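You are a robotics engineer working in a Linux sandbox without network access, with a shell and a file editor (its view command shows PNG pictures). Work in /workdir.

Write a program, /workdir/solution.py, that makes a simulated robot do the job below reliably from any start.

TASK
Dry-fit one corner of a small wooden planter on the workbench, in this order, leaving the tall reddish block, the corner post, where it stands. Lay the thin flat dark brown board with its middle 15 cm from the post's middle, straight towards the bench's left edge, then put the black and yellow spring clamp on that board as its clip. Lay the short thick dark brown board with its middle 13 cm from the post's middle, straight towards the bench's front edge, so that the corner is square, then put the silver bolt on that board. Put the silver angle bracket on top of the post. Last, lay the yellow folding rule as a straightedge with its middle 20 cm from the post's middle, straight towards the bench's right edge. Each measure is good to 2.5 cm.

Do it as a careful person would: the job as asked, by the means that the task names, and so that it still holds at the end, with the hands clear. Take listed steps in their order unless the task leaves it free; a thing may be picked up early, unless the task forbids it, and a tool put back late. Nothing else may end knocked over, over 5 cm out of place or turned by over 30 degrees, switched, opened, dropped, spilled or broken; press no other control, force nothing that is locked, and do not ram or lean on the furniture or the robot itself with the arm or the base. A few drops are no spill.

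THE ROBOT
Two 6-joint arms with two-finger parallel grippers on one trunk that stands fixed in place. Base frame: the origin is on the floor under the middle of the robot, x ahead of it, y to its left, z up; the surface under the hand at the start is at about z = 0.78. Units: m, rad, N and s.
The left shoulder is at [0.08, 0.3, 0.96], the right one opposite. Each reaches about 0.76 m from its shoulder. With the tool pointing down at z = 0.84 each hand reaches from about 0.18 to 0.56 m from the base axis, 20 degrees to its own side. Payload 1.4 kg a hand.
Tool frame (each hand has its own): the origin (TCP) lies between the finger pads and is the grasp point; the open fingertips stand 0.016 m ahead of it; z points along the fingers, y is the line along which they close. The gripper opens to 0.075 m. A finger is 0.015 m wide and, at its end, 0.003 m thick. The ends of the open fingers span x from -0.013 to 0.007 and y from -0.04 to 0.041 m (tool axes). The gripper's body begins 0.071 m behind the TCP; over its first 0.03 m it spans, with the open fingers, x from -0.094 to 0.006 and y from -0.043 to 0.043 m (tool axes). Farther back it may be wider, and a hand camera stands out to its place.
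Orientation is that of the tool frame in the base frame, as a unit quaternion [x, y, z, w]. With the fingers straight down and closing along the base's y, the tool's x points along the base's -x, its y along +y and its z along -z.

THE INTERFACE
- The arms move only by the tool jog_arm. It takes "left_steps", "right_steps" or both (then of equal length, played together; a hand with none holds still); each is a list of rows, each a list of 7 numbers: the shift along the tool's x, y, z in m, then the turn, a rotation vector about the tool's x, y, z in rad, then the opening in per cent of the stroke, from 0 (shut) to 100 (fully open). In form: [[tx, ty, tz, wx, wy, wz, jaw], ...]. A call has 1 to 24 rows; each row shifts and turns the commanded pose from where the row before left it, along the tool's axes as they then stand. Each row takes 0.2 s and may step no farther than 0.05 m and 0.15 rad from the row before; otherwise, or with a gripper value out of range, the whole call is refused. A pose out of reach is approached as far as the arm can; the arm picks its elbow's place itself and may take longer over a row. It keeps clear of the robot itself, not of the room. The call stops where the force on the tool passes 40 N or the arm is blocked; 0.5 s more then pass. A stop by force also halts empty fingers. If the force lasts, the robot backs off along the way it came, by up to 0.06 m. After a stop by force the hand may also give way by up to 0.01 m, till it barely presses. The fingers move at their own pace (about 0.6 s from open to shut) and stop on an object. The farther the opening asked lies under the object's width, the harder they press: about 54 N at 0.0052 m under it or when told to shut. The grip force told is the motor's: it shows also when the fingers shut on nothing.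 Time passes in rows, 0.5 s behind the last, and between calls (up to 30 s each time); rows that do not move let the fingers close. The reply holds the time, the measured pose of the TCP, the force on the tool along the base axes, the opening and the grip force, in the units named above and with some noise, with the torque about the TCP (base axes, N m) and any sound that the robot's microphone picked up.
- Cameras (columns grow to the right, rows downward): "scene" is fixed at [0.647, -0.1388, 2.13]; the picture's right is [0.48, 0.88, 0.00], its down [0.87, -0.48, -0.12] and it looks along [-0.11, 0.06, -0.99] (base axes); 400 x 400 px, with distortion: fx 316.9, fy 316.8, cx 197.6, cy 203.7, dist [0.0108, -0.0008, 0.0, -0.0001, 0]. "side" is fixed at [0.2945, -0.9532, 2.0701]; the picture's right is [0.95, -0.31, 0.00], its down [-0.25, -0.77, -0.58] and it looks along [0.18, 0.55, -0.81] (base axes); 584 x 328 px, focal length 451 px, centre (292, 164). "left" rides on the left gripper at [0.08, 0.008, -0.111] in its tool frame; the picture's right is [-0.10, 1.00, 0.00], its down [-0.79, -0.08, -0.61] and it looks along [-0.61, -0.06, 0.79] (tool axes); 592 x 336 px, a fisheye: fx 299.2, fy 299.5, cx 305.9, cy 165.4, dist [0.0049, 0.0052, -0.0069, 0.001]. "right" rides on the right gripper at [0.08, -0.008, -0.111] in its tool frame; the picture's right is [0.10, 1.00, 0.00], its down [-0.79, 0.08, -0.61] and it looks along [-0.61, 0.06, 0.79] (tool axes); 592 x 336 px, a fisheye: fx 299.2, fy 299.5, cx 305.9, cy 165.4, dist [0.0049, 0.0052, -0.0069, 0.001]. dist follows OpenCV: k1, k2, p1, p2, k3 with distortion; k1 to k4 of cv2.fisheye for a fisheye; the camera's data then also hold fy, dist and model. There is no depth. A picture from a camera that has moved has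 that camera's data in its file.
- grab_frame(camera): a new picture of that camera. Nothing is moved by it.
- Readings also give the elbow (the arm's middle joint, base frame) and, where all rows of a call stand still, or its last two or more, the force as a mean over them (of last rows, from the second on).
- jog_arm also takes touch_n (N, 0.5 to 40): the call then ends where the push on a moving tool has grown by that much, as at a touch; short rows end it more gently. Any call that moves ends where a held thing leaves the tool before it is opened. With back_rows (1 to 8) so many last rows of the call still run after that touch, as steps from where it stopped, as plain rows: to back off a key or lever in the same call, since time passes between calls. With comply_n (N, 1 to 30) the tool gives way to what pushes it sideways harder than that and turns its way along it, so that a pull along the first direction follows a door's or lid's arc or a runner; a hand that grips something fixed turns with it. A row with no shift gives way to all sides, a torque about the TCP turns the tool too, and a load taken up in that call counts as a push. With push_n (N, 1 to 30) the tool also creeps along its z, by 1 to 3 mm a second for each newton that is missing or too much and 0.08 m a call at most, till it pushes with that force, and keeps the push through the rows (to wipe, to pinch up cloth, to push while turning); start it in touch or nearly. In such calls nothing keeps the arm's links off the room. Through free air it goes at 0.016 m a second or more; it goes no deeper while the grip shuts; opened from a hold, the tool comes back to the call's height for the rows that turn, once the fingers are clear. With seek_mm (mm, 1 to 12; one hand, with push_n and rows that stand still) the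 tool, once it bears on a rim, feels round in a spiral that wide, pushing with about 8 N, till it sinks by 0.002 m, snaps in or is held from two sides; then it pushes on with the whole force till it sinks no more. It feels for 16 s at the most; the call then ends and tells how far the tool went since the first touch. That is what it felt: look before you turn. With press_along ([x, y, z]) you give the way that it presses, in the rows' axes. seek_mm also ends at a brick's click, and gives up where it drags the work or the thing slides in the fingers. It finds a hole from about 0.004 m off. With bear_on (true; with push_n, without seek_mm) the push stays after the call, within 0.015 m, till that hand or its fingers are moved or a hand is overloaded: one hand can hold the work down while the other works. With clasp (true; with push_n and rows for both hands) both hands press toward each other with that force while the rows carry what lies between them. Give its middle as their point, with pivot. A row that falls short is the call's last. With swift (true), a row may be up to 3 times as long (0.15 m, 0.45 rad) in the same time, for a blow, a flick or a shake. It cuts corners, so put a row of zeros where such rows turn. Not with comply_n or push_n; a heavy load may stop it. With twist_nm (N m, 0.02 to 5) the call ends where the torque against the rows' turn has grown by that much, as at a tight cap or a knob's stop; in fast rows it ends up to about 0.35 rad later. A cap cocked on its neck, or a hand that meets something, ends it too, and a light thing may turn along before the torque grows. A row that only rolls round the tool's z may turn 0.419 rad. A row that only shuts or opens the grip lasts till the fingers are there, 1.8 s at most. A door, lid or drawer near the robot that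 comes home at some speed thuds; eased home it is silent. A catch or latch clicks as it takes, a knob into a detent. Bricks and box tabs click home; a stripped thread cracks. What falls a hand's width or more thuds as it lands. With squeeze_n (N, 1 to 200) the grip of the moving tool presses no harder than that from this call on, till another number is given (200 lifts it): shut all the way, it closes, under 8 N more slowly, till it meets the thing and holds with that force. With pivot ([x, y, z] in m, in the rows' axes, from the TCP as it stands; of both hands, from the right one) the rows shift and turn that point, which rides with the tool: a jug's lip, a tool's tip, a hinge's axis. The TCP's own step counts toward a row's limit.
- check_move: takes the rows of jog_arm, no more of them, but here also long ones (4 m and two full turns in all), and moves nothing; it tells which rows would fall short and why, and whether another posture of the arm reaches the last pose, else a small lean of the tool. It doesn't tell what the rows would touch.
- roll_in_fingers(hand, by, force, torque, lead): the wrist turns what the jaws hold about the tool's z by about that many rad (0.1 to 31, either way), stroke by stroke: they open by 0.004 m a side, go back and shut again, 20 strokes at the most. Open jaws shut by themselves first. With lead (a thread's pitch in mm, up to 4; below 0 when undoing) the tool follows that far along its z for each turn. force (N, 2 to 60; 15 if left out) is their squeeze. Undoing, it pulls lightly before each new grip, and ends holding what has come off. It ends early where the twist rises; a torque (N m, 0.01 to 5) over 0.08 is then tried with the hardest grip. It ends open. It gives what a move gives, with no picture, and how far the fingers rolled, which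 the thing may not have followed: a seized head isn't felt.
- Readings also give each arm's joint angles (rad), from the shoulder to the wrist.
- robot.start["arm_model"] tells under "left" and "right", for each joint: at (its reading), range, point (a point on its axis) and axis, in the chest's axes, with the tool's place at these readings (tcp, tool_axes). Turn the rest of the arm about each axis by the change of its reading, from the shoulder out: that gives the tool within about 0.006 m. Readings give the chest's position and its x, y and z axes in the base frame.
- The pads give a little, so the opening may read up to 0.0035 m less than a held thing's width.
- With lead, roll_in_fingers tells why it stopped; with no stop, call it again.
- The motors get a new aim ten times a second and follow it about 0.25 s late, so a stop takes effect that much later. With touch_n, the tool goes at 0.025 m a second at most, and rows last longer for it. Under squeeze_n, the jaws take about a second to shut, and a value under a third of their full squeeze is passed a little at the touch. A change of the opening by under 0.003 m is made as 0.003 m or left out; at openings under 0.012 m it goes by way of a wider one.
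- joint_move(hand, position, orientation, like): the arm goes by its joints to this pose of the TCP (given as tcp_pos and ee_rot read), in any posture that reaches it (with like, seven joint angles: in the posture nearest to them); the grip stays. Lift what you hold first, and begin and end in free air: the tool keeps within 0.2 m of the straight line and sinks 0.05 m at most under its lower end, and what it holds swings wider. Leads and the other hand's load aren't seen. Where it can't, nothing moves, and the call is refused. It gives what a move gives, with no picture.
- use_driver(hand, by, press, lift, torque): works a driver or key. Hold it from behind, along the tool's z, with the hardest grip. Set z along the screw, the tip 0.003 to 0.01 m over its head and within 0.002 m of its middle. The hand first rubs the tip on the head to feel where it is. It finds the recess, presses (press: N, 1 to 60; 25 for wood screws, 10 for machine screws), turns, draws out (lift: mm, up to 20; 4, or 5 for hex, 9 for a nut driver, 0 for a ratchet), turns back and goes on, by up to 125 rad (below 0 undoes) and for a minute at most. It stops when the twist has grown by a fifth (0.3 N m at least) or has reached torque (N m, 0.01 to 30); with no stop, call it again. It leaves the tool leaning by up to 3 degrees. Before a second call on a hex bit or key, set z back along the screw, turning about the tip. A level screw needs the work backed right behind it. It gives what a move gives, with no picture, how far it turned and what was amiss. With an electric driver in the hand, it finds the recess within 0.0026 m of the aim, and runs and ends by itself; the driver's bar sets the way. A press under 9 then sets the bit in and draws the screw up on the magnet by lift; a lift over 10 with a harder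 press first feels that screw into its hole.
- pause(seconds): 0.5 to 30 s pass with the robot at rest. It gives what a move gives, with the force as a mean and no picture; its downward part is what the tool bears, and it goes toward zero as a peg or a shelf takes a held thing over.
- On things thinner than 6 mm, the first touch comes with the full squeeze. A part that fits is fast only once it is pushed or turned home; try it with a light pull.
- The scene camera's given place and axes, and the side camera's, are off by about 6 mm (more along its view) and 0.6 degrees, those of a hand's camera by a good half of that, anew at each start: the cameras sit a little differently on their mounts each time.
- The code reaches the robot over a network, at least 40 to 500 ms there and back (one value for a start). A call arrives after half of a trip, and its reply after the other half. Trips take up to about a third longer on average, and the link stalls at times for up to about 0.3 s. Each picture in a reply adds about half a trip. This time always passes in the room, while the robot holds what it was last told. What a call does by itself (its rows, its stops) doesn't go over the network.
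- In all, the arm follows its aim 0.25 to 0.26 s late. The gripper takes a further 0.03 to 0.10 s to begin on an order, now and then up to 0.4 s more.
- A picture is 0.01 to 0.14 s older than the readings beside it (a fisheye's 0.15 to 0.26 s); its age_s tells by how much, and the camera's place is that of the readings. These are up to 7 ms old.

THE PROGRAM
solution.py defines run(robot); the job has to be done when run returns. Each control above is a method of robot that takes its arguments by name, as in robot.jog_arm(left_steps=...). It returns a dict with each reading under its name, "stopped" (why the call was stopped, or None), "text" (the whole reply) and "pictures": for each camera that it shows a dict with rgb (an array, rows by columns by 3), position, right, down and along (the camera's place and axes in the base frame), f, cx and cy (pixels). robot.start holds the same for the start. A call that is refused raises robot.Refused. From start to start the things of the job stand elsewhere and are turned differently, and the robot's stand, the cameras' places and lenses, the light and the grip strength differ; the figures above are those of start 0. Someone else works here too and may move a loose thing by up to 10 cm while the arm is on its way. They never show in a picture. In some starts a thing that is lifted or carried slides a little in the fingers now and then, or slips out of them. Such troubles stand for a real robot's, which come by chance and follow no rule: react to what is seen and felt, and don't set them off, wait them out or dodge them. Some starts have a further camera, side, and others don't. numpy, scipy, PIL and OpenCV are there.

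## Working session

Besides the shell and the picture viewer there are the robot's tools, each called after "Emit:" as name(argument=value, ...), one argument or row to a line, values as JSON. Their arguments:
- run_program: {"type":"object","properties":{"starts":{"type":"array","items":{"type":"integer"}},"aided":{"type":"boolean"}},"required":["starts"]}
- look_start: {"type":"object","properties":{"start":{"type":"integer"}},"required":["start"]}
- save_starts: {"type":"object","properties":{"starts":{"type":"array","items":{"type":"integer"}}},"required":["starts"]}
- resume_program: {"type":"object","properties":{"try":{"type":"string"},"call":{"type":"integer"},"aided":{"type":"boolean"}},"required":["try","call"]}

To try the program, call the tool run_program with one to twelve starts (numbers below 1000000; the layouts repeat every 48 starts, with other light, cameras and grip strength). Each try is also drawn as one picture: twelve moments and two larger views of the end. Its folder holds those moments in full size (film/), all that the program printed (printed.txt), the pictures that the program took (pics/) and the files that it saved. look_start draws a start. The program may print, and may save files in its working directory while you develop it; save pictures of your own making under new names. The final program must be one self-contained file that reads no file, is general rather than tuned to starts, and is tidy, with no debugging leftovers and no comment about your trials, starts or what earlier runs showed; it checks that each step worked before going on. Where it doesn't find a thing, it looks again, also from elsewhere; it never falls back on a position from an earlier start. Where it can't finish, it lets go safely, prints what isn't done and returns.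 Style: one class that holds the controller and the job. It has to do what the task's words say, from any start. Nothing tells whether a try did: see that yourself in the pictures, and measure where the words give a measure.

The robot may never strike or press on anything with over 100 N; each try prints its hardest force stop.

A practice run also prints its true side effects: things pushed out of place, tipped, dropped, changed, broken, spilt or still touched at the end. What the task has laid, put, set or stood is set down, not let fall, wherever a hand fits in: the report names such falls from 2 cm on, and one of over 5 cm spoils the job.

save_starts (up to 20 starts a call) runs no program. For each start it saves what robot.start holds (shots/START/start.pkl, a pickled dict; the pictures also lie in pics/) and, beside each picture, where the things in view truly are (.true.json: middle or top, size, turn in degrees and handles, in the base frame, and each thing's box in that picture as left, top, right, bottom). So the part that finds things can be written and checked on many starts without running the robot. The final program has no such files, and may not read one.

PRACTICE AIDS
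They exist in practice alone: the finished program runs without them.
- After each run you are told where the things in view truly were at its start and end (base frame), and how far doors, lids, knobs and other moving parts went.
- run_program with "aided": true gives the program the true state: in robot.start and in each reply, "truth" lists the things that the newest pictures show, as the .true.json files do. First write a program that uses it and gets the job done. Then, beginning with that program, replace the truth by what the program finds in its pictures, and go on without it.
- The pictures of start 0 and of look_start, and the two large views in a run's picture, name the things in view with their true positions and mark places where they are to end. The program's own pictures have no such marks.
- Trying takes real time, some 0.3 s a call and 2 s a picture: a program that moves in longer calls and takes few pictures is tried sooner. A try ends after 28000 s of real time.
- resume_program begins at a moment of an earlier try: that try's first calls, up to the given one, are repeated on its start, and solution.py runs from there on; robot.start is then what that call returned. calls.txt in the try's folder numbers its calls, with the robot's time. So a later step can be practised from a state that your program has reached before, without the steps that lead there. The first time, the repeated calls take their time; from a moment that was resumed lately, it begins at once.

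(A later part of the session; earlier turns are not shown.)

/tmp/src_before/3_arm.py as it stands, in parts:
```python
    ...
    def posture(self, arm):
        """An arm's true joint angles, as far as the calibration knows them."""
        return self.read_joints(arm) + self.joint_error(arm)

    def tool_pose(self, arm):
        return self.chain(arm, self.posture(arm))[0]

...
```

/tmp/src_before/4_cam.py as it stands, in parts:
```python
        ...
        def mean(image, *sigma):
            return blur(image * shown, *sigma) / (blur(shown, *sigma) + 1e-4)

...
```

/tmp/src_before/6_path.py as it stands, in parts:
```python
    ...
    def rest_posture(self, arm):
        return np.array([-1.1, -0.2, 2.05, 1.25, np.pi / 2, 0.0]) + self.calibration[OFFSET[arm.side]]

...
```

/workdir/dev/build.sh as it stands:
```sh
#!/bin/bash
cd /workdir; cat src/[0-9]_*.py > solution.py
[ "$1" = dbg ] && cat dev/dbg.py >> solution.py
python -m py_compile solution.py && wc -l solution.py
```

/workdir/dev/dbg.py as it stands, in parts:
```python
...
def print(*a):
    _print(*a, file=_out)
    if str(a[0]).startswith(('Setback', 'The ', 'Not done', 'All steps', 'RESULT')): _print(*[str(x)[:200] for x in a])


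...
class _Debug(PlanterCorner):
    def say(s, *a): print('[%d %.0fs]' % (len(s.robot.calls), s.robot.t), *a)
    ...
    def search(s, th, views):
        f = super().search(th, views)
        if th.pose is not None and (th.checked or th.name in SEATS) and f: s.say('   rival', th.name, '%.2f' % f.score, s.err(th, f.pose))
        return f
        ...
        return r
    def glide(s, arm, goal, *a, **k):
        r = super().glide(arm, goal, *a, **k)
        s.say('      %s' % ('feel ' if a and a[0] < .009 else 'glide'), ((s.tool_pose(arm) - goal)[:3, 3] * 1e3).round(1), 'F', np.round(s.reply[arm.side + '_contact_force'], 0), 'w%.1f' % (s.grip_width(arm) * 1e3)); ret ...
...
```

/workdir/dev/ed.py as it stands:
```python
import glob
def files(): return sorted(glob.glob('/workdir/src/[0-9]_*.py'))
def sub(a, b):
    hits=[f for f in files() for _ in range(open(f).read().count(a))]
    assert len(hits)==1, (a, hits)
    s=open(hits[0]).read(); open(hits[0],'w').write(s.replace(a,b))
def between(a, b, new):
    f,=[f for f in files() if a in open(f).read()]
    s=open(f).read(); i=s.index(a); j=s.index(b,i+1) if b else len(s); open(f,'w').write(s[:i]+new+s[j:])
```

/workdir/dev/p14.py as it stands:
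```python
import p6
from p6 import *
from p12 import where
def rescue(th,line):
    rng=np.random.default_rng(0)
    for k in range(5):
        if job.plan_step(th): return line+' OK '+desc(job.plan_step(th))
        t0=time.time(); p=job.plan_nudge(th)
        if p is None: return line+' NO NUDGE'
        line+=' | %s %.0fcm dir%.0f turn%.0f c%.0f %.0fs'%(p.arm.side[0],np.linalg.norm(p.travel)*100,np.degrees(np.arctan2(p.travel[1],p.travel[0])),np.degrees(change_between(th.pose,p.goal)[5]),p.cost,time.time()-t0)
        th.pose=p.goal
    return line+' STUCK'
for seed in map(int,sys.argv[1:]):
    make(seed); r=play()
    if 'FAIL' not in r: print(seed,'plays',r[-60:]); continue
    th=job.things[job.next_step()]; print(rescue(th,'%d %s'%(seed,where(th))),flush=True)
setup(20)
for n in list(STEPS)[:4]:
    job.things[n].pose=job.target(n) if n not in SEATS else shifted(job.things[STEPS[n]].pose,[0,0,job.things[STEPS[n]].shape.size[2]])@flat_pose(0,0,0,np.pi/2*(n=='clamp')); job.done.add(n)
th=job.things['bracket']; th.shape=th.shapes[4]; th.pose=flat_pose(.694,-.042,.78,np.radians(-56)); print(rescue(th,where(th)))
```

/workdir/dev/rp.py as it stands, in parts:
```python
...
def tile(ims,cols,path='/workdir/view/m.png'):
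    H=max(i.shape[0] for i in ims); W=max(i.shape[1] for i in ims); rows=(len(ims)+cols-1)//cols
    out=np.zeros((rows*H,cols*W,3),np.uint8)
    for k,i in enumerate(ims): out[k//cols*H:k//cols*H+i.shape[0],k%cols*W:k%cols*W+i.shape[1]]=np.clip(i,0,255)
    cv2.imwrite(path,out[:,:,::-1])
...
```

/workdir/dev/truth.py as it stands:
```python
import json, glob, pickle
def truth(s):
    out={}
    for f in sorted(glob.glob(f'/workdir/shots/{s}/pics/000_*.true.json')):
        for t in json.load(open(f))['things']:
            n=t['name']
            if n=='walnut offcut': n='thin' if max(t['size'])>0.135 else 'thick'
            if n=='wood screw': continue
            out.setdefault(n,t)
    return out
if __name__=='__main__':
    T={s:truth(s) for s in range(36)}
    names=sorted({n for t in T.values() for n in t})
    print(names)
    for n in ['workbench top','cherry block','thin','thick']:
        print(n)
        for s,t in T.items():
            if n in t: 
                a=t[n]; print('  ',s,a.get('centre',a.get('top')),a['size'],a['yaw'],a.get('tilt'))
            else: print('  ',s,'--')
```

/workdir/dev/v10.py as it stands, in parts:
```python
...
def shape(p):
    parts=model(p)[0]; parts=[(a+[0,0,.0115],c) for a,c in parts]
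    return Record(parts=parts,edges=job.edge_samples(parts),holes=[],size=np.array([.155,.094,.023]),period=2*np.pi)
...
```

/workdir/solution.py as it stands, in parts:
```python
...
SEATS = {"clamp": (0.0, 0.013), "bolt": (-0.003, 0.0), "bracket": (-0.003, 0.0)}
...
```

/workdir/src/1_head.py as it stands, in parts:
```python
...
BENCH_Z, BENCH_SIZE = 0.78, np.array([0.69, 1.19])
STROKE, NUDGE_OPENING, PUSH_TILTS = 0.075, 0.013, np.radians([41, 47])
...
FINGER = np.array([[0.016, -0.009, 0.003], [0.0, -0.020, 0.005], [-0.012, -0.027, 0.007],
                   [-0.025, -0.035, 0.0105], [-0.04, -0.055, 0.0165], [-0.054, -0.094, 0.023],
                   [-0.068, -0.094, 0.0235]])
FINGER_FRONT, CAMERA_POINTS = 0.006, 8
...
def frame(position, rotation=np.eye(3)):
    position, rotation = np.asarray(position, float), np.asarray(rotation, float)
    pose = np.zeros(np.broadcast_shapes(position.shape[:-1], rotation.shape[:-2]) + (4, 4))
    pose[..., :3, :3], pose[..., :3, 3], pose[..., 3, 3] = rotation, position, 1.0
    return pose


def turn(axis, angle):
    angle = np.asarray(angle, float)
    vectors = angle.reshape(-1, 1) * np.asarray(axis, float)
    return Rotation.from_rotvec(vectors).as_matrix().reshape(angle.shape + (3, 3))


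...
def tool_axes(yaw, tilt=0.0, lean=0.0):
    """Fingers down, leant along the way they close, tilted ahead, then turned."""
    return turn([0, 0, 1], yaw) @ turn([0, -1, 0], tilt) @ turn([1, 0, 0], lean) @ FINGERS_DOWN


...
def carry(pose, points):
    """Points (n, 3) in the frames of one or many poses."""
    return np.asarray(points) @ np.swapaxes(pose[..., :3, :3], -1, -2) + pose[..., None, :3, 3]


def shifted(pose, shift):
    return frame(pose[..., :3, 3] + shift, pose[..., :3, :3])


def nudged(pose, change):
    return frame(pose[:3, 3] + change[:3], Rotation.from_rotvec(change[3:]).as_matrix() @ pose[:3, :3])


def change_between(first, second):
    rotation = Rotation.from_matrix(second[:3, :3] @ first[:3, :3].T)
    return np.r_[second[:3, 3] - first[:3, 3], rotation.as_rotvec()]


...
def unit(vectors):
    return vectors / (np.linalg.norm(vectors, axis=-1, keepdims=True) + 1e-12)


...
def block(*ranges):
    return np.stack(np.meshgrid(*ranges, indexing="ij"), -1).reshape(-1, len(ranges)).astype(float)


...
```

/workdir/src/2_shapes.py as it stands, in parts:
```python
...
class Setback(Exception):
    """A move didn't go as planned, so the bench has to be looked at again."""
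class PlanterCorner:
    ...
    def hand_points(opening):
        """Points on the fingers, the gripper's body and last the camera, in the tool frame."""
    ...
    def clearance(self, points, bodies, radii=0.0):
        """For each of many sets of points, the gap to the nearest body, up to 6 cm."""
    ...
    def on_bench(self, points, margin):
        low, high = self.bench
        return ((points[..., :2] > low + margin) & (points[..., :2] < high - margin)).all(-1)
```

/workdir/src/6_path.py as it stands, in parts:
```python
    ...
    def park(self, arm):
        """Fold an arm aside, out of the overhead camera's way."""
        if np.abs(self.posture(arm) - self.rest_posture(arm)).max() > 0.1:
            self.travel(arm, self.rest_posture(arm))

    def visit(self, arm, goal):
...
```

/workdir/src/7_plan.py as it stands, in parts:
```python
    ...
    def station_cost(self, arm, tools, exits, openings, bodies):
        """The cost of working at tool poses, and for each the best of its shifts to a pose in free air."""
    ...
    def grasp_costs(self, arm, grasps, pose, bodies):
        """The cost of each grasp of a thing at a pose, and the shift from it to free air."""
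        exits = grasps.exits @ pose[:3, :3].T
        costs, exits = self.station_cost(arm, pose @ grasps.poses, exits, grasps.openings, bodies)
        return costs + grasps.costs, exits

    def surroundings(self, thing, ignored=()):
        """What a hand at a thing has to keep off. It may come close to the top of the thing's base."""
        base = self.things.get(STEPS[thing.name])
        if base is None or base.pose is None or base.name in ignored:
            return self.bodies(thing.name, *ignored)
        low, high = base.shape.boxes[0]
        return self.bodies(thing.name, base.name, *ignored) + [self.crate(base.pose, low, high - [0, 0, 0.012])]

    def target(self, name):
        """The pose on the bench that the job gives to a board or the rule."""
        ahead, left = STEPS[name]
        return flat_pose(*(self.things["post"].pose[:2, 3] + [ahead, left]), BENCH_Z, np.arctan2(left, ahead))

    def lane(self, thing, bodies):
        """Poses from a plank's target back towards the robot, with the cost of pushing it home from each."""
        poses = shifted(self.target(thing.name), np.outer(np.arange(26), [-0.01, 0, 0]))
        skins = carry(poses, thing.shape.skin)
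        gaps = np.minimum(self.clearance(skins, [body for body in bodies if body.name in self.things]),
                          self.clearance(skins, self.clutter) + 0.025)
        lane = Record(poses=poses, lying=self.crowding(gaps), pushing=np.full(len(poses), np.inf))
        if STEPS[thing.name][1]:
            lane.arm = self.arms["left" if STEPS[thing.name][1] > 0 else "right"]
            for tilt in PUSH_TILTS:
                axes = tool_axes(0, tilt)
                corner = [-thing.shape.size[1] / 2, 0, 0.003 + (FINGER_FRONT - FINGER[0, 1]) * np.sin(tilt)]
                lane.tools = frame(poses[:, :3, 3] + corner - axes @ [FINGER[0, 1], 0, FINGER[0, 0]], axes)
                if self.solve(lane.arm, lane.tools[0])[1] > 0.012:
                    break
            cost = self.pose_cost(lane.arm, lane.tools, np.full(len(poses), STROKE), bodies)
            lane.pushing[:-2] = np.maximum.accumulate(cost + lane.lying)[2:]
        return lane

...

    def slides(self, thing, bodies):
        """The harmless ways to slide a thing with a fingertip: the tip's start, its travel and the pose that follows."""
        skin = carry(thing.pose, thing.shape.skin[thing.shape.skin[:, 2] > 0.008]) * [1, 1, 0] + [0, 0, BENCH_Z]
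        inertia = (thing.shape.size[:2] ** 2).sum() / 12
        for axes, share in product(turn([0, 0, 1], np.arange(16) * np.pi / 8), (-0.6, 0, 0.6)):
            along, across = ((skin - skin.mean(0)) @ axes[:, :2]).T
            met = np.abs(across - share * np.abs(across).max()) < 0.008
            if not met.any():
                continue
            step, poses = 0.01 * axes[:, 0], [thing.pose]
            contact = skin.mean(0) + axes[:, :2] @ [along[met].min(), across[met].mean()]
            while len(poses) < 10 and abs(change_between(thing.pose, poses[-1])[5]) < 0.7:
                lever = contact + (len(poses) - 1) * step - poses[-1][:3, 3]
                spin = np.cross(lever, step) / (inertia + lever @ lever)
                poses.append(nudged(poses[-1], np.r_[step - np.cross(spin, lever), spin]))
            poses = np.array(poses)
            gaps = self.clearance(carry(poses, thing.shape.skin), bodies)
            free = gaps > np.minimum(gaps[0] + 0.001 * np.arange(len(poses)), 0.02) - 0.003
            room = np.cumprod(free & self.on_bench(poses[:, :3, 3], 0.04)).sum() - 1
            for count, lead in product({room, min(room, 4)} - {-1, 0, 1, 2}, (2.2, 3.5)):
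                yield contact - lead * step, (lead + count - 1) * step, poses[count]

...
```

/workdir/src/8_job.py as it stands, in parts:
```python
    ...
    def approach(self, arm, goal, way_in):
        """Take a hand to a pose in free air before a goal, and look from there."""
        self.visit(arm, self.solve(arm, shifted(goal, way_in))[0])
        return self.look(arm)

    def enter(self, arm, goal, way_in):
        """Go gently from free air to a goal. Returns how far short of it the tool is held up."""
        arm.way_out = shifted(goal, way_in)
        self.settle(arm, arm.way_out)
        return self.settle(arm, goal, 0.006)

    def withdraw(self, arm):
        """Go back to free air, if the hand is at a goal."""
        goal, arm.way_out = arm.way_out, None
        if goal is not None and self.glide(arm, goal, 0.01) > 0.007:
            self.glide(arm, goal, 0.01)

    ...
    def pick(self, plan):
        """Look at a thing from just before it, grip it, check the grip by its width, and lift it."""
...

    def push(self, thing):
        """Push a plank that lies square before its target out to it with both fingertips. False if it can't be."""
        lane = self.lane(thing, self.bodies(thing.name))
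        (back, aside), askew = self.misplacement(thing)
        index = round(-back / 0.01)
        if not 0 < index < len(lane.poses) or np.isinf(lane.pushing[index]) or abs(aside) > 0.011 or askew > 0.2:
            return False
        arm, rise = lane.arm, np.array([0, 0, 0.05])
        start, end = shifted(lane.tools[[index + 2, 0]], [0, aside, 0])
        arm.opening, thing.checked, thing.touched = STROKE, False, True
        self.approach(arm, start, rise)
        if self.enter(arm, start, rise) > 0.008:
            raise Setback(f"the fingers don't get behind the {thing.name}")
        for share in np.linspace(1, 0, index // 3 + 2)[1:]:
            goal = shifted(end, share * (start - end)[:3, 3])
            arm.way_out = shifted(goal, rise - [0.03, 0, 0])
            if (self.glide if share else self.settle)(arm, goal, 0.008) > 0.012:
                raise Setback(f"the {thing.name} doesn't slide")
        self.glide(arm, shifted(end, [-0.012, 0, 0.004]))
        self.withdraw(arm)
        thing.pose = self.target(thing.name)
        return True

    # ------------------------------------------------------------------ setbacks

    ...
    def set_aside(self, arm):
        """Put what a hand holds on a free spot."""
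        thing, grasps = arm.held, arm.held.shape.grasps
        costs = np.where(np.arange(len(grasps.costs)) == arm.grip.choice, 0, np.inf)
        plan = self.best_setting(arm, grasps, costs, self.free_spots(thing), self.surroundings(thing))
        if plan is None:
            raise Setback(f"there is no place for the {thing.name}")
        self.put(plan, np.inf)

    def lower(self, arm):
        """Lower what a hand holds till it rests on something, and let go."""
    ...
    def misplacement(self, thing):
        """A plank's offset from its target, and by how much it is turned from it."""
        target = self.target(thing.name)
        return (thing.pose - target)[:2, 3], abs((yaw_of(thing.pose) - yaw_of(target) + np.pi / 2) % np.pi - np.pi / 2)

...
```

```bash
cd /workdir; python - <<'EOF'
import glob,re,numpy as np
for f in sorted(glob.glob('runs/0[12][0-9]_start*/log.txt')):
    if int(f[5:8])<14: continue
    L=open(f).read().split('\n')
    for i,l in enumerate(L):
        if 'PUSHED' in l or "doesn't slide" in l:
            j=i
            while ' look ' not in L[j]: j-=1
            F=[(np.array(m[1].split(),float),np.array(m[2].split(),float)) for m in (re.search(r'feel +\[(.*?)\] F \[(.*?)\]',x) for x in L[j:i]) if m]
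            print(f[5:-8],l.split()[-1][:5],' '.join('%.0f/%.0f(%.0f)'%(np.linalg.norm(e),e[2],g[2]) for e,g in F))
EOF
```

```text
014_start33 board 3/-1(3) 2/-0(1) 1/-0(1) 3/-2(2) 2/1(1) 2/1(1)
014_start33 rule 2/1(2) 4/-2(1) 1/1(1) 2/-0(1) 1/0(1) 2/-1(1) 3/-1(-0) 1/1(1)
014_start35 board 1/-1(2) 2/-1(0) 2/-1(1) 2/-1(1) 1/0(1)
014_start35 rule 1/-0(2) 1/-1(-0) 0/0(1) 3/-2(2) 4/2(2) 2/1(-1)
014_start4 board 2/-2(3) 3/-2(1) 2/-2(2)
014_start4 rule 1/-0(2) 2/-2(1) 1/-1(-0) 1/-0(1)
015_start1 board 1/-0(2) 3/-2(1) 1/-0(1) 2/-2(0) 2/-0(2) 4/-2(2) 1/-0(1)
015_start1 rule 2/-1(1) 0/0(0) 1/0(1) 1/-1(1) 1/0(0) 1/1(1) 1/0(1)
015_start25 board 1/0(2) 2/-1(1) 3/-1(1) 3/-1(1) 1/-0(2)
015_start25 rule 2/-1(2) 2/-1(1) 2/-2(0) 1/-1(1) 2/-2(2) 1/-0(1)
016_start12 board 2/-1(2) 2/-2(1) 2/-1(1) 2/-1(1) 3/-1(0) 3/2(0) 3/2(0) 3/-2(0)
016_start12 rule 1/-1(2) 3/-2(1) 3/-1(1) 3/-1(2) 4/-1(0) 2/0(0)
016_start14 board 1/0(1) 2/-1(1) 3/-2(1) 1/-0(1) 3/-1(2) 3/-1(0) 2/1(1) 1/-0(0)
016_start14 rule 3/-2(3) 5/-4(1) 3/2(-3) 2/-1(2) 1/-1(0) 2/1(0) 1/0(1) 2/-0(0)
016_start7 board 1/1(2) 3/-0(2) 4/-2(1) 2/-0(1) 2/2(1)
016_start7 rule 3/-1(2) 2/1(1) 3/-2(0) 4/2(1) 2/-1(1)
017_start18 board 2/-1(1) 1/-0(1) 3/-2(2) 1/-0(0) 2/-1(2)
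017_start21 board 1/1(2) 4/-2(1) 2/1(1) 4/-3(2) 2/-1(-3)
017_start21 rule 1/-1(-1) 2/-1(2) 1/-0(1) 2/2(1)
018_start32 board 2/-1(1) 2/-1(2) 0/-0(1) 1/-1(2)
018_start32 rule 2/-2(3) 2/-1(1) 1/-1(1) 1/-1(1)
018_start34 board 2/1(2) 1/-1(2) 2/-0(1) 2/-0(2)
018_start56 board 2/-1(3) 3/-3(2) 4/-3(0) 2/-2(1) 2/-1(-1) 1/-1(1) 2/-1(1) 1/0(1)
018_start56 rule 3/-2(3) 1/-0(1) 2/0(2) 1/1(1) 1/1(1) 2/2(1) 1/-0(1) 3/2(1)
019_start110 board 2/-1(2) 3/-3(1) 4/-3(1) 1/-1(1) 4/-3(1) 4/-3(1) 1/0(1) 2/-0(1)
019_start110 slide 5/-4(2) 6/-5(-1) 3/2(-2) 4/-4(3) 27/-4(18)
019_start110 rule 7/-3(3) 5/-5(-2) 2/1(-2) 8/-5(0) 5/-4(0) 5/-4(1) 3/-3(1) 7/-2(2) 5/-2(-1) 2/-0(-3)
019_start81 board 3/-1(2) 1/-0(1) 1/-0(2) 1/-1(2) 2/-1(2) 2/-1(0) 2/-0(2)
019_start81 rule 3/-2(3) 2/1(0) 2/-1(1) 1/-0(2) 2/-0(1) 1/-1(2) 1/1(1) 1/0(1) 2/2(0)
022_start148 board 2/0(2) 6/-4(1) 2/-2(1)
022_start148 rule 1/-0(3) 1/-0(1) 1/1(2) 2/1(2)
022_start152 board 1/1(1) 3/-2(2) 1/1(-0) 5/-3(2) 1/0(1) 3/-1(2) 3/-1(2) 1/-0(0)
022_start152 rule 2/-2(4) 1/-0(2) 1/-0(1) 1/0(1) 1/-1(1) 1/1(2) 1/0(2) 3/2(1)
022_start192 board 2/2(2) 1/-1(0) 3/-1(0) 1/-1(1)
022_start192 rule 3/1(2) 1/1(2) 1/-1(2) 2/1(1) 1/-0(1) 2/1(2)
022_start212 slide 1/0(4) 2/1(4) 9/1(11) 31/1(29)
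```

```bash
cd /workdir; PYTHONPATH=dev python - <<'EOF'
from ed import *
between('''    def slides(self, thing, bodies):''',None,'''    def ease(self, thing, pose):
        """How well the hands get at a thing at some pose. It is zero where no grasp reaches it."""
        bodies = self.surroundings(thing)
        return sum(np.exp(-self.grasp_costs(arm, thing.shape.grasps, pose, bodies)[0] / 8).sum()
                   for arm in self.arms.values())

    def slides(self, thing, bodies):
        """The harmless ways to slide a thing with a fingertip: where it touches, its travel, and the thing's new pose."""
        skin = carry(thing.pose, thing.shape.skin[thing.shape.skin[:, 2] > 0.008] * [1, 1, 0])
        inertia = (thing.shape.size[:2] ** 2).sum() / 12
        for axes, share in product(turn([0, 0, 1], np.arange(16) * np.pi / 8), (-0.6, 0, 0.6)):
            along, across = ((skin - skin.mean(0)) @ axes[:, :2]).T
            met = np.abs(across - share * np.abs(across).max()) < 0.008
            if not met.any():
                continue
            step, poses = 0.01 * axes[:, 0], [thing.pose]
            contact = skin.mean(0) + axes[:, :2] @ [along[met].min(), across[met].mean()]
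            while len(poses) < 10 and abs(change_between(thing.pose, poses[-1])[5]) < 0.7:
                lever = contact + (len(poses) - 1) * step - poses[-1][:3, 3]
                spin = np.cross(lever, step) / (inertia + lever @ lever)
                poses.append(nudged(poses[-1], np.r_[step - np.cross(spin, lever), spin]))
            poses = np.array(poses)
            gaps = self.clearance(carry(poses, thing.shape.skin), bodies)
            free = gaps > np.minimum(gaps[0] + 0.001 * np.arange(len(poses)), 0.02) - 0.003
            room = np.cumprod(free & self.on_bench(poses[:, :3, 3], 0.04)).sum() - 1
            for count in {room, min(room, 4)} if room > 2 else ():
                yield contact, (count - 1) * step, poses[count]

    def plan_nudge(self, thing):
        """A push with the fingertips that takes a thing to where the hands get at it best, or None."""
        yaw, tilt, roll = np.radians(block(np.arange(-75, 76, 15), (10, 30, 45, 57, 68), np.arange(-120, 121, 30))).T
        tools, points = frame([0, 0, 0], tool_axes(yaw, tilt) @ turn([0, 0, 1], roll)), self.hand_points(NUDGE_OPENING)
        tips = carry(tools, points[points[:, 2] == FINGER[0, 0]])
        tools = shifted(tools, np.c_[-tips[..., :2].mean(1), 0.005 - tips[..., 2].min(1)])
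        tools = tools[carry(tools, points)[..., 2].min(1) > 0.003]
        exits = np.stack([np.tile([0, 0, 0.06], (len(tools), 1)), 0.07 * unit([0, 0, 0.3] - tools[:, :3, 2])], 1)
        openings, others, plans = np.full(len(tools), NUDGE_OPENING), self.bodies(thing.name), []
        for (contact, travel, goal), lead, arm in product(self.slides(thing, others), (0.022, 0.035), self.arms.values()):
            starts, travel = shifted(tools, contact - lead * unit(travel)), travel + lead * unit(travel)
            costs, entries = self.station_cost(arm, starts, exits, openings, self.bodies())
            for share in (1, 0.67, 0.33):
                on = np.isfinite(costs)
                further = shifted(starts[on], share * travel)
                costs[on] = costs[on].clip(self.station_cost(arm, further, entries[on, None], openings[on], others)[0])
            best = costs.argmin()
            if np.isfinite(costs[best]):
                cost = costs[best] - 4 * np.log(self.ease(thing, goal) + 1e-4) + 60 * (goal[0, 3] - abs(goal[1, 3]))
                plans.append(Record(arm=arm, cost=cost, start=starts[best], travel=travel, entry=entries[best], goal=goal))
        return min(plans, key=lambda plan: plan.cost, default=None)

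''')
between('''    def push(self, thing):''','''    # ------------------------------------------------------------------ setbacks''','''    def slide(self, arm, thing, start, travel, way_in):
        """Bring the fingertips down behind a thing, push it some way, and draw back."""
        thing.checked, thing.touched = False, True
        self.approach(arm, start, way_in)
        if self.enter(arm, start, way_in) > 0.008:
            raise Setback(f"the fingers don't get behind the {thing.name}")
        for share in np.linspace(0, 1, int(np.linalg.norm(travel) / 0.031) + 2)[1:]:
            goal = shifted(start, share * travel)
            arm.way_out = shifted(goal, way_in - 0.03 * unit(travel))
            (self.glide if share < 1 else self.settle)(arm, goal, 0.008)
            if np.linalg.norm((goal - self.tool_pose(arm))[:2, 3]) > 0.0085:
                raise Setback(f"the {thing.name} doesn't slide")
        self.glide(arm, shifted(goal, [0, 0, 0.004] - 0.012 * unit(travel)))
        self.withdraw(arm)

    def push(self, thing):
        """Push a plank that lies square before its target out to it with both fingertips. False if it can't be."""
        lane = self.lane(thing, self.bodies(thing.name))
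        (back, aside), askew = self.misplacement(thing)
        index = round(-back / 0.01)
        if not 0 < index < len(lane.poses) or np.isinf(lane.pushing[index]) or abs(aside) > 0.011 or askew > 0.2:
            return False
        start, end = shifted(lane.tools[[index + 2, 0]], [0, aside, 0])
        lane.arm.opening = STROKE
        self.slide(lane.arm, thing, start, (end - start)[:3, 3], np.array([0, 0, 0.05]))
        thing.pose = self.target(thing.name)
        return True

    def nudge(self, thing):
        """Slide a thing that no grasp reaches to a better place on the bench."""
        stranded = thing.pose[2, 3] < BENCH_Z + 0.005 and not self.ease(thing, thing.pose)
        plan, thing.checked = self.plan_nudge(thing) if stranded else None, False
        if plan is None:
            raise Setback(f"no way was found to move the {thing.name}")
        plan.arm.opening, thing.upset = NUDGE_OPENING, True
        self.slide(plan.arm, thing, plan.start, plan.travel, plan.entry)
        thing.pose = plan.goal

''')
sub('''        if plan is None:
            thing.checked = False
            raise Setback(f"no way was found to move the {thing.name}")
        self.pick(plan)
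''','''        if plan is None:
            self.nudge(thing)
            return
        self.pick(plan)
''')
sub('''        """Fold an arm aside, out of the overhead camera's way."""
        if np.abs(self.posture(arm) - self.rest_posture(arm)).max() > 0.1:
            self.travel(arm, self.rest_posture(arm))
''','''        """Fold an arm aside, out of the overhead camera's way. Empty fingers open as it sets out again."""
        if np.abs(self.posture(arm) - self.rest_posture(arm)).max() > 0.1:
            self.travel(arm, self.rest_posture(arm))
        if not arm.held:
            arm.opening = STROKE
''')
sub('''0, 0.003 + (FINGER_FRONT - FINGER[0, 1]) * np.sin(tilt)]''','''0, 0.0045 + (FINGER_FRONT - FINGER[0, 1]) * np.sin(tilt)]''')
EOF
awk 'length>120{print FILENAME": "FNR": "length}' src/*.py; dev/build.sh; OMP_NUM_THREADS=1 timeout 560 python dev/p14.py 1064 1072 2021 2138 1115 1114
```

```text
src/7_plan.py: 207: 122
src/7_plan.py: 237: 122
src/7_plan.py: 247: 123
1709 solution.py
1064 brack S0 (0.74 -0.07 -145) rel(0.18 -0.13) gap60 | r 11cm dir-113 turn-1 c31 2s OK brackR w40 t54 c6
1072 brack S0 (0.72 -0.15 -112) rel(0.12 0.00) gap53 NO NUDGE
2021 brack S0 (0.62 -0.13 -4) rel(0.09 -0.02) gap22 | r 6cm dir68 turn-36 c74 3s | r 6cm dir68 turn-50 c46 3s OK brackR w3 s59 t54 l5 c20
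2138 brack S0 (0.64 -0.14 -24) rel(0.09 -0.05) gap15 | r 10cm dir22 turn-46 c35 2s OK brackR w3 s17 t54 c8
1115 brack S0 (0.75 -0.22 -179) rel(0.04 -0.24) gap60 | r 10cm dir-135 turn-44 c14 4s OK brackR w3 t60 c11
1114 bolt S0 (0.72 -0.16 -78) rel(0.13 -0.14) gap26 | r 6cm dir-158 turn47 c32 2s OK boltR w10 s17 t48 c7
brack S4 (0.69 -0.04 -56) rel(0.18 -0.01) gap60 | r 6cm dir68 turn24 c80 3s | r 7cm dir90 turn40 c61 3s OK brackL w40 s-17 t48 c26
```

```bash
cd /workdir; PYTHONPATH=dev python - <<'EOF'
from ed import *
sub('''        """The harmless ways to slide a thing with a fingertip: where it touches, its travel, and the thing's new pose."""''','''        """The harmless ways to slide a thing with a fingertip: its contact, its travel and the thing's new pose."""''')
sub('''        for (contact, travel, goal), lead, arm in product(self.slides(thing, others), (0.022, 0.035), self.arms.values()):
            starts, travel = shifted(tools, contact - lead * unit(travel)), travel + lead * unit(travel)
''','''        for (contact, way, goal), lead, arm in product(self.slides(thing, others), (0.022, 0.035), self.arms.values()):
            starts, travel = shifted(tools, contact - lead * unit(way)), way + lead * unit(way)
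''')
sub('''                plans.append(Record(arm=arm, cost=cost, start=starts[best], travel=travel, entry=entries[best], goal=goal))
''','''                plans.append(Record(arm=arm, cost=cost, start=starts[best], entry=entries[best],
                                    travel=travel, goal=goal))
''')
EOF
python - <<'EOF'
s=open('/workdir/dev/dbg.py').read()
s=s.replace("    def glide(s, arm, goal","""    def plan_nudge(s, th):
        p = super().plan_nudge(th)
        if p: s.say('NUDGE', th.name, p.arm.side, 'from', th.pose[:2, 3].round(3), 'to', p.goal[:2, 3].round(3), 'turn%.0f' % np.degrees(change_between(th.pose, p.goal)[5]), 'travel', p.travel.round(3), 'z', p.start[:3, 2].round(2), 'x', p.start[:3, 0].round(2), 'cost%.0f' % p.cost); print('The %s is nudged at call %d' % (th.name, len(s.robot.calls)))
        return p
    def glide(s, arm, goal""")
open('/workdir/dev/dbg.py','w').write(s)
EOF
cat > dev/force.py <<'EOF'


_plain_step, _plain_ease, _plain_slides = _Debug.plan_step, _Debug.ease, _Debug.slides
def _step(s, th):
    if th.name in SEATS and not hasattr(th, 'forced') and th.pose[0, 3] > {'clamp': .56, 'bolt': .62, 'bracket': .62}[th.name]:
        th.forced = s.force = True
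        return None
    return _plain_step(s, th)
def _ease(s, th, pose):
    if getattr(s, 'force', False):
        s.force = False
        return 0
    return _plain_ease(s, th, pose)
_Debug.plan_step, _Debug.ease = _step, _ease
_Debug.slides = lambda s, th, b: list(_plain_slides(s, th, b))[::3 if hasattr(th, 'forced') else 1]
EOF
awk 'length>120{print FILENAME": "FNR": "length}' src/*.py; dev/build.sh dbg; cat dev/force.py >> solution.py
cd dev; python - <<'EOF'
from truth import truth
for s in range(36):
    T=truth(s); print(s,*['%s(%.2f %.2f)'%(k[:3],*T[k]['centre'][:2]) for k in ('cherry block','spring clamp','bolt','angle bracket') if k in T and (k=='cherry block' or T[k]['centre'][0]>(.56 if 'clamp' in k else .62))])
EOF
```

```text
1826 solution.py
0 che(0.64 0.02)
1 che(0.65 0.08) spr(0.58 0.25)
2 che(0.53 -0.07) spr(0.59 0.18) bol(0.63 -0.33)
3 che(0.57 -0.01) ang(0.66 -0.18)
4 che(0.60 0.05) bol(0.64 -0.27)
5 che(0.57 -0.01)
6 che(0.57 -0.04) bol(0.71 -0.14) ang(0.69 -0.23)
7 che(0.61 -0.10)
8 che(0.71 0.01) spr(0.57 0.01) ang(0.74 -0.24)
9 che(0.58 0.06) spr(0.66 0.23) bol(0.69 -0.29) ang(0.71 -0.10)
10 che(0.54 -0.10)
11 che(0.53 -0.11)
12 che(0.64 0.05) bol(0.64 -0.37)
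13 che(0.55 -0.01) spr(0.59 0.17)
14 che(0.66 -0.10) spr(0.58 0.04) ang(0.67 -0.31)
15 che(0.55 0.06)
16 che(0.66 0.04)
17 che(0.46 0.01)
18 che(0.58 -0.13) ang(0.69 -0.15)
19 che(0.55 -0.03) ang(0.64 -0.20)
20 che(0.52 -0.03) spr(0.57 0.12)
21 che(0.60 0.05) bol(0.63 -0.35)
22 che(0.53 0.06)
23 che(0.54 0.00)
24 che(0.56 0.03) spr(0.61 0.28) bol(0.66 -0.27)
25 che(0.62 0.12) bol(0.67 -0.19)
26 che(0.51 0.02) ang(0.66 -0.14)
27 che(0.54 -0.10) spr(0.59 0.20) ang(0.65 -0.12)
28 che(0.50 -0.12)
29 che(0.51 -0.06)
30 che(0.49 -0.08)
31 che(0.55 -0.03) ang(0.66 -0.23)
32 che(0.61 0.03)
33 che(0.68 0.10) spr(0.56 0.37) bol(0.66 -0.34)
34 che(0.59 -0.04) ang(0.63 -0.27)
35 che(0.63 0.01) spr(0.57 0.21)
```

Emit:
run_program(
  starts=[212,57,54,75,66],
  aided=true,
)

```text
start 212: the program ran to its end; ended at 513 s after 211 calls; force stops 0; side effects: none; picture: runs/023_start212/film.png
truly, at the start (base frame, m): walnut offcut middle [0.388, 0.135, 0.79], turned -90.0 degrees; workbench top top [0.66, 0.16, 0.78], turned -90.0 degrees; spring clamp middle [0.572, 0.123, 0.792], turned -112.0 degrees; walnut offcut middle [0.353, -0.177, 0.8], turned 0.0 degrees; bolt middle [0.455, -0.158, 0.789], turned 104.0 degrees; angle bracket middle [0.538, -0.191, 0.81], turned -126.0 degrees; cherry block middle [0.516, -0.028, 0.845], turned -90.0 degrees; folding rule middle [0.378, -0.355, 0.797], turned -90.0 degrees; wood screw middle [0.656, 0.339, 0.809], turned -48.0 degrees; peg holder middle [0.65, 0.407, 0.826], turned -85.0 degrees; left bench drawer middle [0.525, 0.422, 0.645], slid to 0.0 (shut 0.0, open 0.36); wood screw middle [0.644, 0.475, 0.809], turned -85.0 degrees; right bench drawer middle [0.525, -0.103, 0.645], slid to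 0.0 (shut 0.0, open 0.36); pencil middle [0.751, -0.38, 0.784], turned -90.0 degrees; wood screw middle [0.679, 0.623, 0.809], turned -47.0 degrees
truly, at the end (base frame, m): walnut offcut middle [0.516, 0.124, 0.79], turned -89.0 degrees; workbench top top [0.66, 0.16, 0.78], turned -90.0 degrees; spring clamp middle [0.518, 0.133, 0.812], turned 1.0 degrees; walnut offcut middle [0.378, -0.033, 0.8], turned -180.0 degrees; bolt middle [0.371, -0.034, 0.829], turned 178.0 degrees; angle bracket middle [0.519, -0.024, 0.94], turned -150.0 degrees; cherry block middle [0.516, -0.028, 0.845], turned -90.0 degrees; folding rule middle [0.517, -0.223, 0.797], turned 90.0 degrees
truly, parts that move: left bench drawer slides from 0 (shut) to 360 (open) mm: 0 at the start, 0 to 0 on the way, 0 at the end; right bench drawer slides from 0 (shut) to 360 (open) mm: 0 at the start, 0 to 0 on the way, 0 at the end; clamp pad slides from -18 (shut) to 120 (open) mm: -0 at the start, -0 to -0 on the way, -0 at the end
All steps are done and measured.
RESULT post 0 | thin  0,2,1d,h20 clamp 2,9,z22 thick -8,-5,0d,h40 bolt -7,-1,z29 brack 3,4,z95 rule 1,5,0d,h34

start 57: the program ran to its end; ended at 662 s after 309 calls; force stops 0; side effects: none; picture: runs/023_start57/film.png
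truly, at the start (base frame, m): walnut offcut middle [0.481, 0.094, 0.79], turned -90.0 degrees; workbench top top [0.71, 0.06, 0.78], turned -90.0 degrees; spring clamp middle [0.662, 0.234, 0.792], turned 8.0 degrees; walnut offcut middle [0.429, -0.186, 0.8], turned 0.0 degrees; bolt middle [0.69, -0.29, 0.789], turned -103.0 degrees; angle bracket middle [0.715, -0.096, 0.81], turned -64.0 degrees; cherry block middle [0.576, 0.06, 0.845], turned -90.0 degrees; folding rule middle [0.474, -0.436, 0.797], turned -90.0 degrees; left bench drawer middle [0.575, 0.322, 0.645], slid to 0.0 (shut 0.0, open 0.36); right bench drawer middle [0.575, -0.203, 0.645], slid to 0.0 (shut 0.0, open 0.36); peg holder middle [0.733, 0.37, 0.826], turned -85.0 degrees
truly, at the end (base frame, m): walnut offcut middle [0.576, 0.21, 0.79], turned -91.0 degrees; workbench top top [0.71, 0.06, 0.78], turned -90.0 degrees; spring clamp middle [0.578, 0.219, 0.812], turned 0.0 degrees; walnut offcut middle [0.448, 0.064, 0.8], turned 180.0 degrees; bolt middle [0.455, 0.068, 0.829], turned -1.0 degrees; angle bracket middle [0.583, 0.068, 0.94], turned -49.0 degrees; cherry block middle [0.576, 0.06, 0.845], turned -90.0 degrees; folding rule middle [0.565, -0.134, 0.797], turned 90.0 degrees
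truly, parts that move: left bench drawer slides from 0 (shut) to 360 (open) mm: 0 at the start, 0 to 0 on the way, 0 at the end; right bench drawer slides from 0 (shut) to 360 (open) mm: 0 at the start, 0 to 0 on the way, 0 at the end; clamp pad slides from -18 (shut) to 120 (open) mm: -0 at the start, -0 to -0 on the way, -0 at the end; clamp screw turns from 0 (shut) to 360 (open) degrees: -0 at the start, -0 to -0 on the way, -0 at the end
The bolt is nudged at call 150
The bolt isn't where it seemed to be.
Setback: the fingers didn't get hold of the bolt
The bracket is nudged at call 243
All steps are done and measured.
RESULT post 0 | thin  0,0,-1d,h20 clamp 2,9,z22 thick 2,4,0d,h40 bolt 7,4,z29 brack 7,8,z95 rule -11,6,0d,h34

start 54: the program ran to its end; ended at 634 s after 258 calls; force stops 0; side effects: none; picture: runs/023_start54/film.png
truly, at the start (base frame, m): walnut offcut middle [0.377, 0.073, 0.79], turned -90.0 degrees; workbench top top [0.71, 0.11, 0.78], turned -90.0 degrees; spring clamp middle [0.512, 0.268, 0.792], turned 126.0 degrees; walnut offcut middle [0.523, -0.159, 0.8], turned 0.0 degrees; bolt middle [0.708, -0.145, 0.789], turned 9.0 degrees; angle bracket middle [0.693, -0.229, 0.81], turned 88.0 degrees; cherry block middle [0.572, -0.035, 0.845], turned -90.0 degrees; folding rule middle [0.582, -0.354, 0.797], turned -90.0 degrees; left bench drawer middle [0.575, 0.372, 0.645], slid to 0.0 (shut 0.0, open 0.36); right bench drawer middle [0.575, -0.153, 0.645], slid to 0.0 (shut 0.0, open 0.36); wood screw middle [0.743, 0.352, 0.809], turned -48.0 degrees; peg holder middle [0.737, 0.42, 0.826], turned -85.0 degrees; wood screw middle [0.731, 0.488, 0.809], turned -85.0 degrees; pencil middle [0.801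, -0.43, 0.784], turned -90.0 degrees
truly, at the end (base frame, m): walnut offcut middle [0.568, 0.119, 0.79], turned -89.0 degrees; workbench top top [0.71, 0.11, 0.78], turned -90.0 degrees; spring clamp middle [0.573, 0.105, 0.812], turned -175.0 degrees; walnut offcut middle [0.437, -0.038, 0.8], turned -180.0 degrees; bolt middle [0.424, -0.043, 0.829], turned -1.0 degrees; angle bracket middle [0.566, -0.035, 0.94], turned 110.0 degrees; cherry block middle [0.572, -0.035, 0.845], turned -90.0 degrees; folding rule middle [0.565, -0.237, 0.797], turned 90.0 degrees
truly, parts that move: left bench drawer slides from 0 (shut) to 360 (open) mm: 0 at the start, 0 to 0 on the way, 0 at the end; right bench drawer slides from 0 (shut) to 360 (open) mm: 0 at the start, 0 to 0 on the way, 0 at the end; clamp screw turns from 0 (shut) to 360 (open) degrees: -0 at the start, -0 to -0 on the way, -0 at the end; clamp pad slides from -18 (shut) to 120 (open) mm: -0 at the start, -0 to -0 on the way, -0 at the end
The bolt is nudged at call 140
The bracket is nudged at call 188
All steps are done and measured.
RESULT post 0 | thin  -4,4,1d,h20 clamp 5,-14,z22 thick -5,-3,0d,h40 bolt -13,-5,z29 brack -6,0,z95 rule -7,-2,0d,h34

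start 75: the program ran to its end; ended at 546 s after 242 calls; force stops 0; side effects: none; picture: runs/023_start75/film.png
truly, at the start (base frame, m): walnut offcut middle [0.442, 0.035, 0.79], turned -90.0 degrees; workbench top top [0.71, 0.11, 0.78], turned -90.0 degrees; spring clamp middle [0.586, 0.201, 0.792], turned 110.0 degrees; walnut offcut middle [0.544, -0.206, 0.8], turned 0.0 degrees; bolt middle [0.618, -0.376, 0.789], turned -85.0 degrees; angle bracket middle [0.652, -0.115, 0.81], turned 43.0 degrees; cherry block middle [0.541, -0.095, 0.845], turned -90.0 degrees; folding rule middle [0.439, -0.392, 0.797], turned -90.0 degrees; left bench drawer middle [0.575, 0.372, 0.645], slid to 0.0 (shut 0.0, open 0.36); wood screw middle [0.706, 0.303, 0.809], turned -48.0 degrees; peg holder middle [0.7, 0.371, 0.826], turned -85.0 degrees; right bench drawer middle [0.575, -0.153, 0.645], slid to 0.0 (shut 0.0, open 0.36); wood screw middle [0.694, 0.439, 0.809], turned -85.0 degrees; pencil middle [0.801, -0.43, 0.784], turned -90.0 degrees; wood screw middle [0.729, 0.587, 0.809], turned -47.0 degrees
truly, at the end (base frame, m): walnut offcut middle [0.531, 0.058, 0.79], turned -90.0 degrees; workbench top top [0.71, 0.11, 0.78], turned -90.0 degrees; spring clamp middle [0.537, 0.071, 0.812], turned 6.0 degrees; walnut offcut middle [0.415, -0.091, 0.8], turned 0.0 degrees; bolt middle [0.42, -0.095, 0.829], turned 1.0 degrees; angle bracket middle [0.543, -0.09, 0.94], turned -3.0 degrees; cherry block middle [0.541, -0.095, 0.845], turned -90.0 degrees; folding rule middle [0.54, -0.297, 0.797], turned 90.0 degrees
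truly, parts that move: left bench drawer slides from 0 (shut) to 360 (open) mm: 0 at the start, 0 to 0 on the way, 0 at the end; right bench drawer slides from 0 (shut) to 360 (open) mm: 0 at the start, 0 to 0 on the way, 0 at the end; clamp screw turns from 0 (shut) to 360 (open) degrees: -0 at the start, -0 to -0 on the way, -0 at the end; clamp pad slides from -18 (shut) to 120 (open) mm: -0 at the start, -0 to -0 on the way, -0 at the end
The clamp is nudged at call 53
The bracket is nudged at call 141
The bracket isn't where it seemed to be.
Setback (stop at call 211)
Setback: stopped in row 5 (right hand): the held thing left the tool; the commanded pose is now the measured one
All steps are done and measured.
RESULT post 0 | thin  -10,3,0d,h20 clamp 6,13,z22 thick 4,4,0d,h40 bolt 5,-4,z29 brack 2,5,z95 rule -1,-2,0d,h34

start 66: the program ran to its end; ended at 774 s after 289 calls; force stops 0; side effects: none; picture: runs/023_start66/film.png
truly, at the start (base frame, m): walnut offcut middle [0.444, 0.055, 0.79], turned -90.0 degrees; workbench top top [0.66, 0.11, 0.78], turned -90.0 degrees; spring clamp middle [0.527, 0.154, 0.792], turned 98.0 degrees; walnut offcut middle [0.369, -0.178, 0.8], turned 0.0 degrees; bolt middle [0.539, -0.386, 0.789], turned 81.0 degrees; angle bracket middle [0.686, -0.155, 0.81], turned 140.0 degrees; cherry block middle [0.585, -0.127, 0.845], turned -90.0 degrees; folding rule middle [0.501, -0.343, 0.797], turned -90.0 degrees; left bench drawer middle [0.525, 0.372, 0.645], slid to 0.0 (shut 0.0, open 0.36); right bench drawer middle [0.525, -0.153, 0.645], slid to 0.0 (shut 0.0, open 0.36); wood screw middle [0.702, 0.352, 0.809], turned -48.0 degrees; peg holder middle [0.696, 0.42, 0.826], turned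 -85.0 degrees; wood screw middle [0.69, 0.488, 0.809], turned -85.0 degrees; pencil middle [0.751, -0.43, 0.784], turned -90.0 degrees
truly, at the end (base frame, m): walnut offcut middle [0.582, 0.024, 0.79], turned -91.0 degrees; workbench top top [0.66, 0.11, 0.78], turned -90.0 degrees; spring clamp middle [0.581, 0.016, 0.813], turned 171.0 degrees; walnut offcut middle [0.454, -0.124, 0.8], turned -1.0 degrees; bolt middle [0.458, -0.129, 0.829], turned 173.0 degrees; angle bracket middle [0.583, -0.123, 0.94], turned 102.0 degrees; cherry block middle [0.585, -0.127, 0.845], turned -90.0 degrees; folding rule middle [0.574, -0.327, 0.797], turned 90.0 degrees
truly, parts that move: left bench drawer slides from 0 (shut) to 360 (open) mm: 0 at the start, 0 to 0 on the way, 0 at the end; right bench drawer slides from 0 (shut) to 360 (open) mm: 0 at the start, 0 to 0 on the way, 0 at the end; clamp screw turns from 0 (shut) to 360 (open) degrees: -0 at the start, -0 to -0 on the way, -0 at the end; clamp pad slides from -18 (shut) to 120 (open) mm: -0 at the start, -0 to -0 on the way, -0 at the end
The bracket is nudged at call 170
The bracket isn't where it seemed to be.
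The bracket isn't where it seemed to be.
All steps are done and measured.
RESULT post 0 | thin  -3,1,-1d,h20 clamp -1,-8,z23 thick -1,3,-1d,h40 bolt 4,-5,z29 brack -2,4,z95 rule -11,0,0d,h34
```

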